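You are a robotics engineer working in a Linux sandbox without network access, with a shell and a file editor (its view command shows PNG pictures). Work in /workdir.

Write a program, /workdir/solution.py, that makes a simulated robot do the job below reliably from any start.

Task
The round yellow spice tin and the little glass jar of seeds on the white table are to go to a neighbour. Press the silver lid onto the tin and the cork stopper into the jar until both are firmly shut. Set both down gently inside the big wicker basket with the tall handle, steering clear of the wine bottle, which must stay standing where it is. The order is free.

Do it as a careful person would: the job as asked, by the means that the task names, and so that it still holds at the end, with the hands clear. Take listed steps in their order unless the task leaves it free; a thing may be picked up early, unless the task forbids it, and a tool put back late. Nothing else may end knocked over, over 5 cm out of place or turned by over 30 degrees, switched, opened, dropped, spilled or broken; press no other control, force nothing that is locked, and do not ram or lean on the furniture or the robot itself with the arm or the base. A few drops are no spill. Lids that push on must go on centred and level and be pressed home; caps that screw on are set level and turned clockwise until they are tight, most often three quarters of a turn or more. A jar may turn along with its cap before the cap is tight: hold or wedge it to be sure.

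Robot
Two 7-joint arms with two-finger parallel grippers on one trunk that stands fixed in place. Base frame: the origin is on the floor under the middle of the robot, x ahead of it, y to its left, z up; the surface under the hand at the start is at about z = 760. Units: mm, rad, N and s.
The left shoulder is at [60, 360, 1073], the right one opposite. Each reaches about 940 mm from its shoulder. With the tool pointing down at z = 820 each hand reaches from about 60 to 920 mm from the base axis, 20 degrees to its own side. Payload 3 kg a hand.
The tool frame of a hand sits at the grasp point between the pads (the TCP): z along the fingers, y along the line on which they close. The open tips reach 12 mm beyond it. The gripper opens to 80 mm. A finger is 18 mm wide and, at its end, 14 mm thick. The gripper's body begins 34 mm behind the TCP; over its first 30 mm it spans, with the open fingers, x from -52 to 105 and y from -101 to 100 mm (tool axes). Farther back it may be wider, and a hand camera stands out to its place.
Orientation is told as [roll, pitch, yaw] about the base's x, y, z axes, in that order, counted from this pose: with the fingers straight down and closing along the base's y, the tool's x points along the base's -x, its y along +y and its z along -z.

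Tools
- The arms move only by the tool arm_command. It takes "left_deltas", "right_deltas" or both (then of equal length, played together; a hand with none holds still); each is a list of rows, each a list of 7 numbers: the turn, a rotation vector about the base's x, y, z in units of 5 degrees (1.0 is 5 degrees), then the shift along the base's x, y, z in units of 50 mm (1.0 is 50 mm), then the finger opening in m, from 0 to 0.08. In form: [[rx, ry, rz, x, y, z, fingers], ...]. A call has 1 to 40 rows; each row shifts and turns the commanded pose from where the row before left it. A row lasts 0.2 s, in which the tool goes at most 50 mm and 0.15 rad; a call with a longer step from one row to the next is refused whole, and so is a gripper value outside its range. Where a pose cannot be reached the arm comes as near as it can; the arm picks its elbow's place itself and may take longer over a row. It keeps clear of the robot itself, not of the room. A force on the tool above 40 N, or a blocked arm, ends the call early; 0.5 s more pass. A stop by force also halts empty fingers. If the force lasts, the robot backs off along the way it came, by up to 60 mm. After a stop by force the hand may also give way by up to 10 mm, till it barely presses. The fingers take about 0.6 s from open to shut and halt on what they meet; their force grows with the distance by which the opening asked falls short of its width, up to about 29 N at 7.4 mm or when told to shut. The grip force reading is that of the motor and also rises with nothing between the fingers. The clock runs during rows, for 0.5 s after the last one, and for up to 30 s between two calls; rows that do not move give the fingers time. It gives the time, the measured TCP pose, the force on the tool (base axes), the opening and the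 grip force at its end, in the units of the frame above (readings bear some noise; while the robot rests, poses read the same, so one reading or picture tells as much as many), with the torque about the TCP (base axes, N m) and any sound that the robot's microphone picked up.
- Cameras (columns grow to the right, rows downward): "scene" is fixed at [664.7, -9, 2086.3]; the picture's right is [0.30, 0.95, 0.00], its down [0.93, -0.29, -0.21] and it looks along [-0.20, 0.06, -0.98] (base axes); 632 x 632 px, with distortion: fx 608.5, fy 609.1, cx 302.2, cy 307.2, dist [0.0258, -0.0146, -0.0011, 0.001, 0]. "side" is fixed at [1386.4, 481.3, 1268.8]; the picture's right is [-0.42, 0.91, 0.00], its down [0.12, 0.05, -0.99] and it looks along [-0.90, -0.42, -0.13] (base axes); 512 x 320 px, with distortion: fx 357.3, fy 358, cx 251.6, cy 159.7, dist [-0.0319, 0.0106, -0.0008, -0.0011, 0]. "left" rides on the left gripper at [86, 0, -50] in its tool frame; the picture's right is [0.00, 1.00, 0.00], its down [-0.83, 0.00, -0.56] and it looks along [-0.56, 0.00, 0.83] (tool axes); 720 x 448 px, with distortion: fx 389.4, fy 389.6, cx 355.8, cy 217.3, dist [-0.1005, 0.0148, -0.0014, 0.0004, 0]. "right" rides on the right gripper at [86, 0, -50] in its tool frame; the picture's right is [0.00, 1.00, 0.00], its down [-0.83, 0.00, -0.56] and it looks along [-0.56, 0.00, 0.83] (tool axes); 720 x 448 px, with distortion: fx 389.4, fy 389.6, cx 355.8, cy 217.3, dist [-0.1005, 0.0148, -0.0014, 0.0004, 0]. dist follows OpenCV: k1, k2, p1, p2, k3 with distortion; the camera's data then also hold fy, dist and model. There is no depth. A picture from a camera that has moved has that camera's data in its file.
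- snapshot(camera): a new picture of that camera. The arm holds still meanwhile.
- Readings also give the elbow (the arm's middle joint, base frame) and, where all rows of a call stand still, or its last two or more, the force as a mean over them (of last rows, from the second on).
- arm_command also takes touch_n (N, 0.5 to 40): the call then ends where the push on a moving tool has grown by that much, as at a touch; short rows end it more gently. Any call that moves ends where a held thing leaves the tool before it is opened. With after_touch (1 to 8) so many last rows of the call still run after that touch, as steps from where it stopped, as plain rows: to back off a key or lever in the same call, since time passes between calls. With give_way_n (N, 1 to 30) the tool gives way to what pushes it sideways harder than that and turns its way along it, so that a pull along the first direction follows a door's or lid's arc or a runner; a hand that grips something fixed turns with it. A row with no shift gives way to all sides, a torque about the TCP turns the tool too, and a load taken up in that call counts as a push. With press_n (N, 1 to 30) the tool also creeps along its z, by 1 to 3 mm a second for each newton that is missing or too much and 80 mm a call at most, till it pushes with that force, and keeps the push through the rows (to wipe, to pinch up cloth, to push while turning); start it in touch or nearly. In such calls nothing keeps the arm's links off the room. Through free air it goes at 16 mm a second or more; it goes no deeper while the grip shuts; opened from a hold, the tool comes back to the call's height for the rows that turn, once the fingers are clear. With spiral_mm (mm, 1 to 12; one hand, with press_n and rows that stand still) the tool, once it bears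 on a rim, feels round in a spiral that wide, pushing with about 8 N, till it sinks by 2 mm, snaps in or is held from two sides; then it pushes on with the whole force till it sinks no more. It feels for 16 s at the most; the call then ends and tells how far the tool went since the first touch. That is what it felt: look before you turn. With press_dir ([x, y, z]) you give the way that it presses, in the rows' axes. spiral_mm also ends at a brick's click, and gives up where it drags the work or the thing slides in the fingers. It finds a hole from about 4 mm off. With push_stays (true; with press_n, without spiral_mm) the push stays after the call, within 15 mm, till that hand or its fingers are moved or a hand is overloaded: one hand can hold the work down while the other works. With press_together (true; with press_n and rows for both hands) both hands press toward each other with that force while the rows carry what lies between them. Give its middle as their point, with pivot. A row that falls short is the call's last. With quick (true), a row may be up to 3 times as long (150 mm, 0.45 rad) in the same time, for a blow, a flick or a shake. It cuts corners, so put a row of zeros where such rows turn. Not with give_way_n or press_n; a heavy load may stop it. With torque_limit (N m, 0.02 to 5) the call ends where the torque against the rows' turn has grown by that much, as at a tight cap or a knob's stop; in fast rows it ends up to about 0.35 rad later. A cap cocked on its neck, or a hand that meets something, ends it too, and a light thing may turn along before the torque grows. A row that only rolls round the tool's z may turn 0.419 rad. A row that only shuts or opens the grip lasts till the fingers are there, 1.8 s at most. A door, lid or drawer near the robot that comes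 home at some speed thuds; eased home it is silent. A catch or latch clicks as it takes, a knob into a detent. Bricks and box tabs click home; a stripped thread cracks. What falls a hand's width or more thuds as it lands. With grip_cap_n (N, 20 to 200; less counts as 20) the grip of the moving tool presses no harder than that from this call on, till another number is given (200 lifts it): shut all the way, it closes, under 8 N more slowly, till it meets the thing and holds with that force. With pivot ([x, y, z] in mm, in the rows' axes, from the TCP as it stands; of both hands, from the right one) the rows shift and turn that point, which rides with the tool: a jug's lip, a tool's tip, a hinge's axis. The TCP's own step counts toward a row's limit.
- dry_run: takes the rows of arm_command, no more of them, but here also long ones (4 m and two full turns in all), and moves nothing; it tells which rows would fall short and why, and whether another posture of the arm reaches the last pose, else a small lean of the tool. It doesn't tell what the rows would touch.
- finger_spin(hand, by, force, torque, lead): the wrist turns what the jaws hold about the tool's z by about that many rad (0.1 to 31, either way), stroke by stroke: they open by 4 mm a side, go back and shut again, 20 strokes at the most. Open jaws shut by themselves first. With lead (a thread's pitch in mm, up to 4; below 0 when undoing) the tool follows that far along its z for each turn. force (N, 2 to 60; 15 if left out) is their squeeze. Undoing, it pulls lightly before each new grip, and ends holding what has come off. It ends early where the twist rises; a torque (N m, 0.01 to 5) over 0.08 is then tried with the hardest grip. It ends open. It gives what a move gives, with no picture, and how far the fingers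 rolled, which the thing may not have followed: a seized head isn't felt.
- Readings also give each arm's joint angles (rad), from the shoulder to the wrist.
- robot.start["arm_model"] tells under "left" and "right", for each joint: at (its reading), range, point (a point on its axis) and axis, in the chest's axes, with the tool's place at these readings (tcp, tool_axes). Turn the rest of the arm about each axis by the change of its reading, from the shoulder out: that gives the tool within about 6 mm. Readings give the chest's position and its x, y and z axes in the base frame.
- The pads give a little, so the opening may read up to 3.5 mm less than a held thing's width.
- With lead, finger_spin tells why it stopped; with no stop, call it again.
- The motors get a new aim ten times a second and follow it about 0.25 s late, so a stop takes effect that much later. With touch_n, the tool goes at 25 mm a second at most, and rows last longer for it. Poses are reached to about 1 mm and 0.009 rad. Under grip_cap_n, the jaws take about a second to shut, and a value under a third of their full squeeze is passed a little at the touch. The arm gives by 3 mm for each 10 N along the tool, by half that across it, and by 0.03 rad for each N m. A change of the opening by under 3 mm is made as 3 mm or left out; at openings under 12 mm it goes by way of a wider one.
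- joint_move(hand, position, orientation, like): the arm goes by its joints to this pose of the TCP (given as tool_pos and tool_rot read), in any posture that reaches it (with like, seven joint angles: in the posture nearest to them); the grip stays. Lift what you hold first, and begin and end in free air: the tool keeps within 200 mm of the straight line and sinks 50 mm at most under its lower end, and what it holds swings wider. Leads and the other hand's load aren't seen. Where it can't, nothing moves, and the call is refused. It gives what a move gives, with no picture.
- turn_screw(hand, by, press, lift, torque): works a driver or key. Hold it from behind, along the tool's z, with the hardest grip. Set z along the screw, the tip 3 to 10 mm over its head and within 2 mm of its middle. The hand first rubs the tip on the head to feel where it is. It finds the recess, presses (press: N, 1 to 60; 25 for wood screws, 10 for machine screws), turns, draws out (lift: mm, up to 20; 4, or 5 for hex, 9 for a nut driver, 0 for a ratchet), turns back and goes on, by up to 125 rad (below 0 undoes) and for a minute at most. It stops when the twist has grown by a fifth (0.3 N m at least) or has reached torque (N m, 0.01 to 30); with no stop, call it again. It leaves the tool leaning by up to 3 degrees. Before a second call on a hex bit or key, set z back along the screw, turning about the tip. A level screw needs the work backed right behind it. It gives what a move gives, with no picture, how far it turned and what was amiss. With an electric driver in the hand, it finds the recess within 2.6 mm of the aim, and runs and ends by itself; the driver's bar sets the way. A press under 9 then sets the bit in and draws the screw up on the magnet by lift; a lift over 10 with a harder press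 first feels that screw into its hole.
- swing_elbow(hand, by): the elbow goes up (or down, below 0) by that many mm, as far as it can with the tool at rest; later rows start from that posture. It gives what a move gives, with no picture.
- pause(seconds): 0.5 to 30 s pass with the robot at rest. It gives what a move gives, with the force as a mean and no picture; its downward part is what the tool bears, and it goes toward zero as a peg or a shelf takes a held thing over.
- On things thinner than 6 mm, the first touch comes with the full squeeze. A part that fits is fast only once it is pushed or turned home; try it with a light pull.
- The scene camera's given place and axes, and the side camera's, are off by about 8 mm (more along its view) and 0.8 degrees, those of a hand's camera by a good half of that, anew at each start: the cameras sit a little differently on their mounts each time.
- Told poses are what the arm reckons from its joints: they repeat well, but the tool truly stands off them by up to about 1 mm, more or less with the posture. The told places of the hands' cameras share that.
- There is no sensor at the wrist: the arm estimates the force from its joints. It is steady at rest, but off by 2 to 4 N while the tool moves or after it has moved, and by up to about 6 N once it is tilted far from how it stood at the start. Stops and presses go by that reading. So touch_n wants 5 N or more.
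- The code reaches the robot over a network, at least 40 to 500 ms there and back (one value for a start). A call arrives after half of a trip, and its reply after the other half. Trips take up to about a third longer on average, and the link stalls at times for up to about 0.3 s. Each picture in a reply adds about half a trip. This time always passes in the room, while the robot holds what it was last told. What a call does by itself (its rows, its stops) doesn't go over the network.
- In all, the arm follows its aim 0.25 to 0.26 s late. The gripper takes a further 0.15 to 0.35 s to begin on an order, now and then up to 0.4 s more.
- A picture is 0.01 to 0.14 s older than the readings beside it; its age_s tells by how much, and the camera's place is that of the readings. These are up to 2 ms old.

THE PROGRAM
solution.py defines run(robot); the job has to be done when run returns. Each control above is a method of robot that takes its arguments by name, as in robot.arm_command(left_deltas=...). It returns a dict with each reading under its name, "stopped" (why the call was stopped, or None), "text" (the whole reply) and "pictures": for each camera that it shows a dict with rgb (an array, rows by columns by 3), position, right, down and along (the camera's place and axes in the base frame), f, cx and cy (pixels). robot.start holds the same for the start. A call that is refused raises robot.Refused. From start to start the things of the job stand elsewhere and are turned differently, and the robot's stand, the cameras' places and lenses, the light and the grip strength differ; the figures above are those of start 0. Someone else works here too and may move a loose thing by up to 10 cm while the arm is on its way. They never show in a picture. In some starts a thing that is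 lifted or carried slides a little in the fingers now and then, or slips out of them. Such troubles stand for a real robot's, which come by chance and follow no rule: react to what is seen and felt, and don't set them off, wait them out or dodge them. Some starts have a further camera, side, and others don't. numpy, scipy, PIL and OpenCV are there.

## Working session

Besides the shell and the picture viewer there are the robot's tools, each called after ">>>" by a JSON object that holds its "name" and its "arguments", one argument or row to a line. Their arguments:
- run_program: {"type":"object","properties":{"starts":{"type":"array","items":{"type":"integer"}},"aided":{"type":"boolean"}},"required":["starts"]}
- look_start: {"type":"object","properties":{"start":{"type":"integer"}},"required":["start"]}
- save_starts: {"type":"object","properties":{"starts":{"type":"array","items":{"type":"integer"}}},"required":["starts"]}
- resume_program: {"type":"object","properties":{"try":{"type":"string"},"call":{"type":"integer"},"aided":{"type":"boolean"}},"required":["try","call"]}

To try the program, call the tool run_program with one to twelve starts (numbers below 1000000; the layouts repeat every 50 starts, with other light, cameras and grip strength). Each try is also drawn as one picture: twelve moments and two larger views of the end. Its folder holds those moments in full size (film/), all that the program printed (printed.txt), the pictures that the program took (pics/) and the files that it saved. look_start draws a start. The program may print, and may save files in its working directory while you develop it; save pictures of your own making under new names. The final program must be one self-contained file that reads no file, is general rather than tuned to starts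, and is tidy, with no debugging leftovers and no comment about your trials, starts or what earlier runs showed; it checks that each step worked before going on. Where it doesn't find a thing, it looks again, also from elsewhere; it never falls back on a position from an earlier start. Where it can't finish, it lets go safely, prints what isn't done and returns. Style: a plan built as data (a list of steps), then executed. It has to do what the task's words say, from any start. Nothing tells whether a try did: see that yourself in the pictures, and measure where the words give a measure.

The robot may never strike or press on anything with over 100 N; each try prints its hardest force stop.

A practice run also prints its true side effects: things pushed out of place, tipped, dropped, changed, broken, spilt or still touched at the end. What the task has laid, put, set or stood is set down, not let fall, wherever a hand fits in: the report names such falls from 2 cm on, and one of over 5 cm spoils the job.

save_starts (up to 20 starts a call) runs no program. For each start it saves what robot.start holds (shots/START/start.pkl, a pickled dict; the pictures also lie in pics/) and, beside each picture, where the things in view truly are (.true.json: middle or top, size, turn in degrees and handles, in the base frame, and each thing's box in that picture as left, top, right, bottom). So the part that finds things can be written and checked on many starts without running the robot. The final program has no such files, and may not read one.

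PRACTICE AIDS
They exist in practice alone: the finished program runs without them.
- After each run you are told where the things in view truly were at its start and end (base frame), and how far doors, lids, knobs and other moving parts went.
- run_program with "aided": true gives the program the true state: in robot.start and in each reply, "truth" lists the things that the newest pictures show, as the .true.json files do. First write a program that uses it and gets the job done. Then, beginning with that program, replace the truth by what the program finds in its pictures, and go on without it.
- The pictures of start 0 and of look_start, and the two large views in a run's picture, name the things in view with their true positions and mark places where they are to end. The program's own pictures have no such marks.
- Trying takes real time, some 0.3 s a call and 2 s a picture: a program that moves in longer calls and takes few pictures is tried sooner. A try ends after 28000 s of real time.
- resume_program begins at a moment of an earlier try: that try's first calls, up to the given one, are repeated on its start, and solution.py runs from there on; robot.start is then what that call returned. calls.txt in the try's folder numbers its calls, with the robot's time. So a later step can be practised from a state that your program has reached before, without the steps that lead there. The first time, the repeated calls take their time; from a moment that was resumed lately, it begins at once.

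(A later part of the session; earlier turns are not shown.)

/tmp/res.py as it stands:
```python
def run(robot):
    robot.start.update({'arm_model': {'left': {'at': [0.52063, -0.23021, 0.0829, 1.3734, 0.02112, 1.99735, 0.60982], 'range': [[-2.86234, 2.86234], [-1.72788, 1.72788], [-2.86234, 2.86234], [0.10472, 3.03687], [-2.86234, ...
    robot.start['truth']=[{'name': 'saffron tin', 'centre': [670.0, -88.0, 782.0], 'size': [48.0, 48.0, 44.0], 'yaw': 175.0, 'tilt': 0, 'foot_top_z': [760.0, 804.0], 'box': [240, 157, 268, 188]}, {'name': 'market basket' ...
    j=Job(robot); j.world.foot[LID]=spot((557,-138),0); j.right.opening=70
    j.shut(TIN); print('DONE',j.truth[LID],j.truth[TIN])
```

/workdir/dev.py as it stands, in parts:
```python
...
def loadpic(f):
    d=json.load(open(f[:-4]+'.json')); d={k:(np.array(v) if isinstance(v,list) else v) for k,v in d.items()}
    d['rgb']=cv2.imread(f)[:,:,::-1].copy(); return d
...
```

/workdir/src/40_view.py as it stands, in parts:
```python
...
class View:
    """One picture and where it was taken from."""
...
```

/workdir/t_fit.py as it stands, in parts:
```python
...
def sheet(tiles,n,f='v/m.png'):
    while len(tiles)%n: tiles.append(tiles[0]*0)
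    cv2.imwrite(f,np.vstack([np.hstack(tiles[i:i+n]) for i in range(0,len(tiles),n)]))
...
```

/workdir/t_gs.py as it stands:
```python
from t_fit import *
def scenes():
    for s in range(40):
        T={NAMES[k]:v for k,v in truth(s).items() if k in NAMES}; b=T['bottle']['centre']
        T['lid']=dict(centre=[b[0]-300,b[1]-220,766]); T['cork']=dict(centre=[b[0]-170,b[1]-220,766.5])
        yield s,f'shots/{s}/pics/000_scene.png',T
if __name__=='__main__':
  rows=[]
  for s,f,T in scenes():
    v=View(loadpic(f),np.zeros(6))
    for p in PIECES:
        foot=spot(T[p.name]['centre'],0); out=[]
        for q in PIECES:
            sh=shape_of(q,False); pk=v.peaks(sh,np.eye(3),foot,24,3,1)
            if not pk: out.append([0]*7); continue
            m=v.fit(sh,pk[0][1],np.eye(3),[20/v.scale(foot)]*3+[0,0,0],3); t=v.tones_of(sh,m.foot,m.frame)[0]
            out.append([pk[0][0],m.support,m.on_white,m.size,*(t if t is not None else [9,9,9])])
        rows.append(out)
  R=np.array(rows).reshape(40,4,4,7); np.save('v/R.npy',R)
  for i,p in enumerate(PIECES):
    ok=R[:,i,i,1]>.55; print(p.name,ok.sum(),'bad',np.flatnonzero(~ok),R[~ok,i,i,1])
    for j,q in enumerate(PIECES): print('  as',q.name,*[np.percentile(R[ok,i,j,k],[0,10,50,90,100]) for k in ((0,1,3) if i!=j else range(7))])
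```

View /workdir/v/m.png

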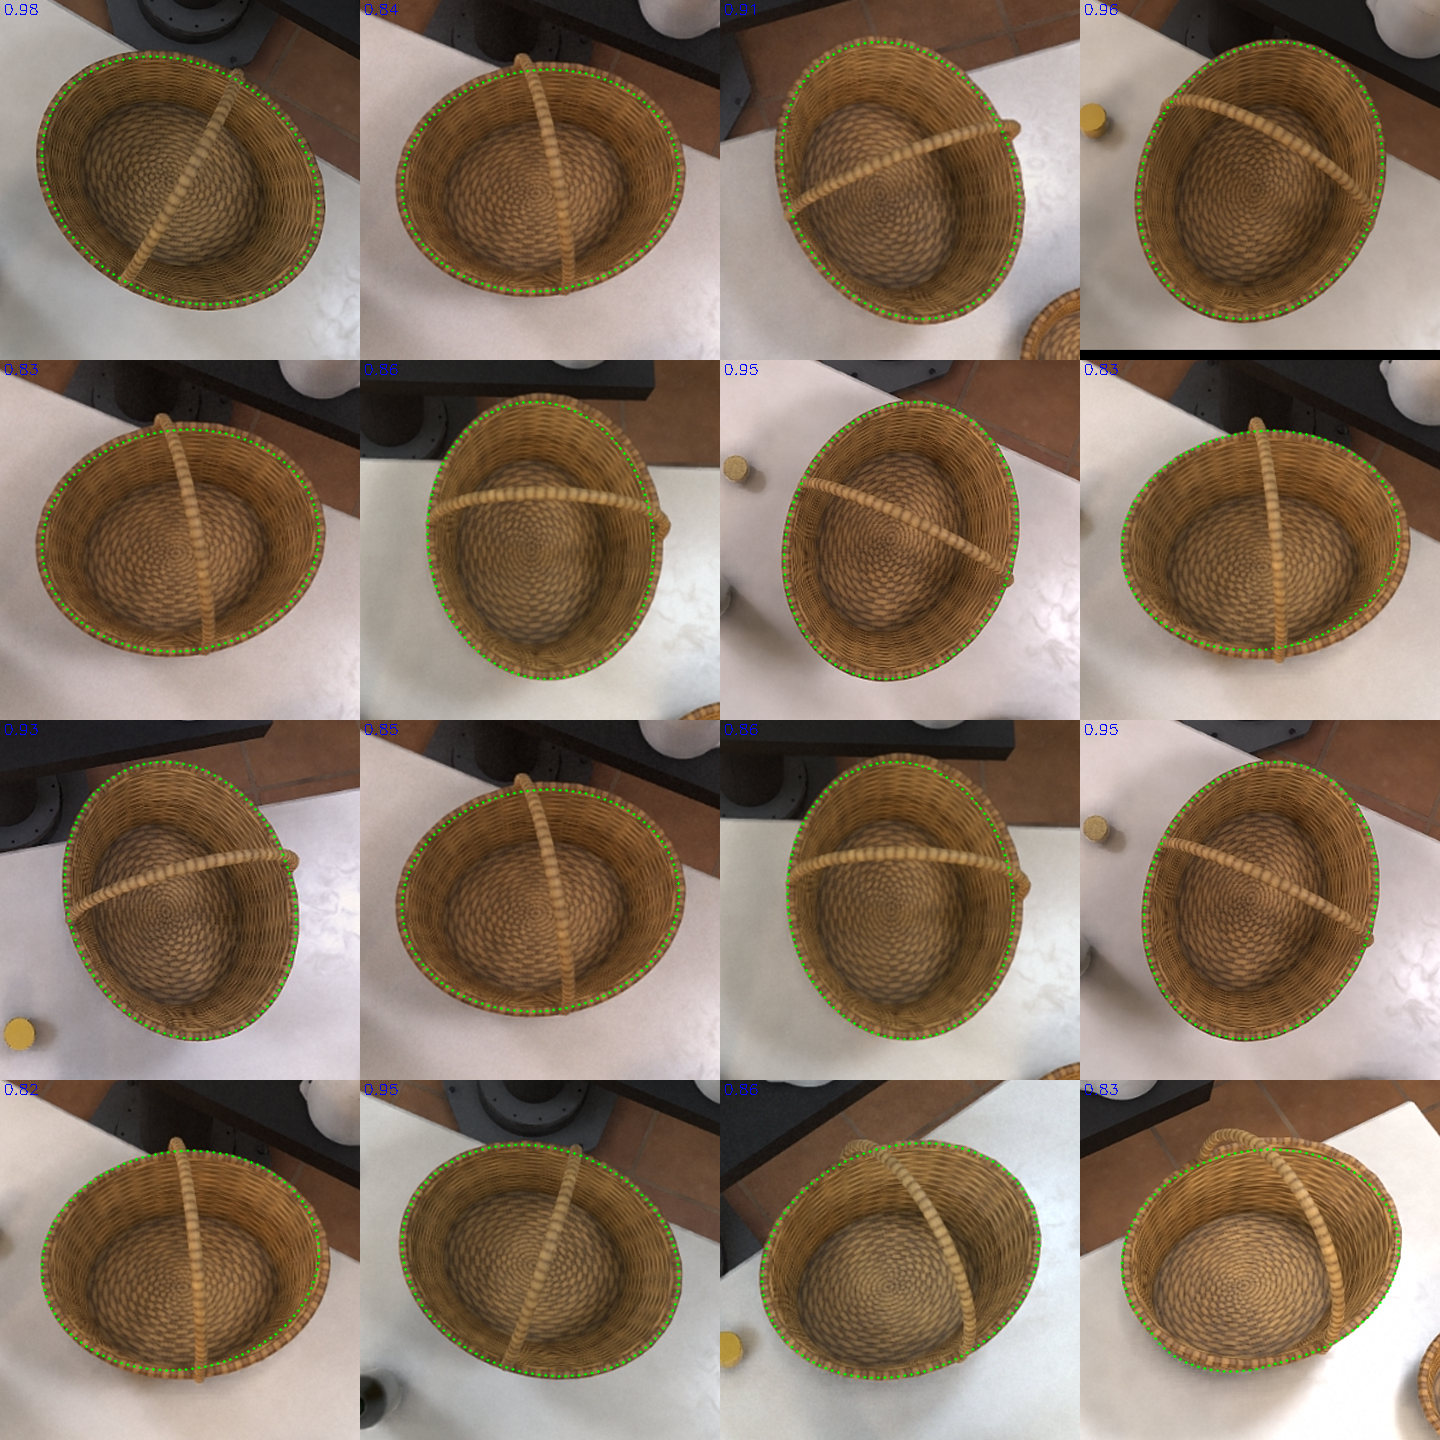

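```bash
cd /workdir && cat > t_wk.py <<'E'
from t_gs import *
def wk(t): return np.clip(np.minimum(t[...,2]-0.75*t[...,1]-0.04,t[...,1]-.04)/0.12,0,1)
tiles=[]
fs=[e['file'] for r in ('011_start4','012_start6','012_start9','012_start8') for e in run(r) if e['tag'] in('scene','basket')]
for f in fs:
    v=View(loadpic(f),np.zeros(6)); 
    for im in (v.picture['rgb'][:,:,::-1],np.dstack([np.uint8(255*wk(v.tones))]*3)):
        im=cv2.resize(im,(480,int(480*im.shape[0]/im.shape[1])),interpolation=cv2.INTER_AREA); tiles.append(np.pad(im,((0,480-im.shape[0]),(0,0),(0,0)))[:420] if im.shape[0]<480 else im[60:480])
sheet(tiles,4)
E
python t_wk.py
```

```text
(no output)
```

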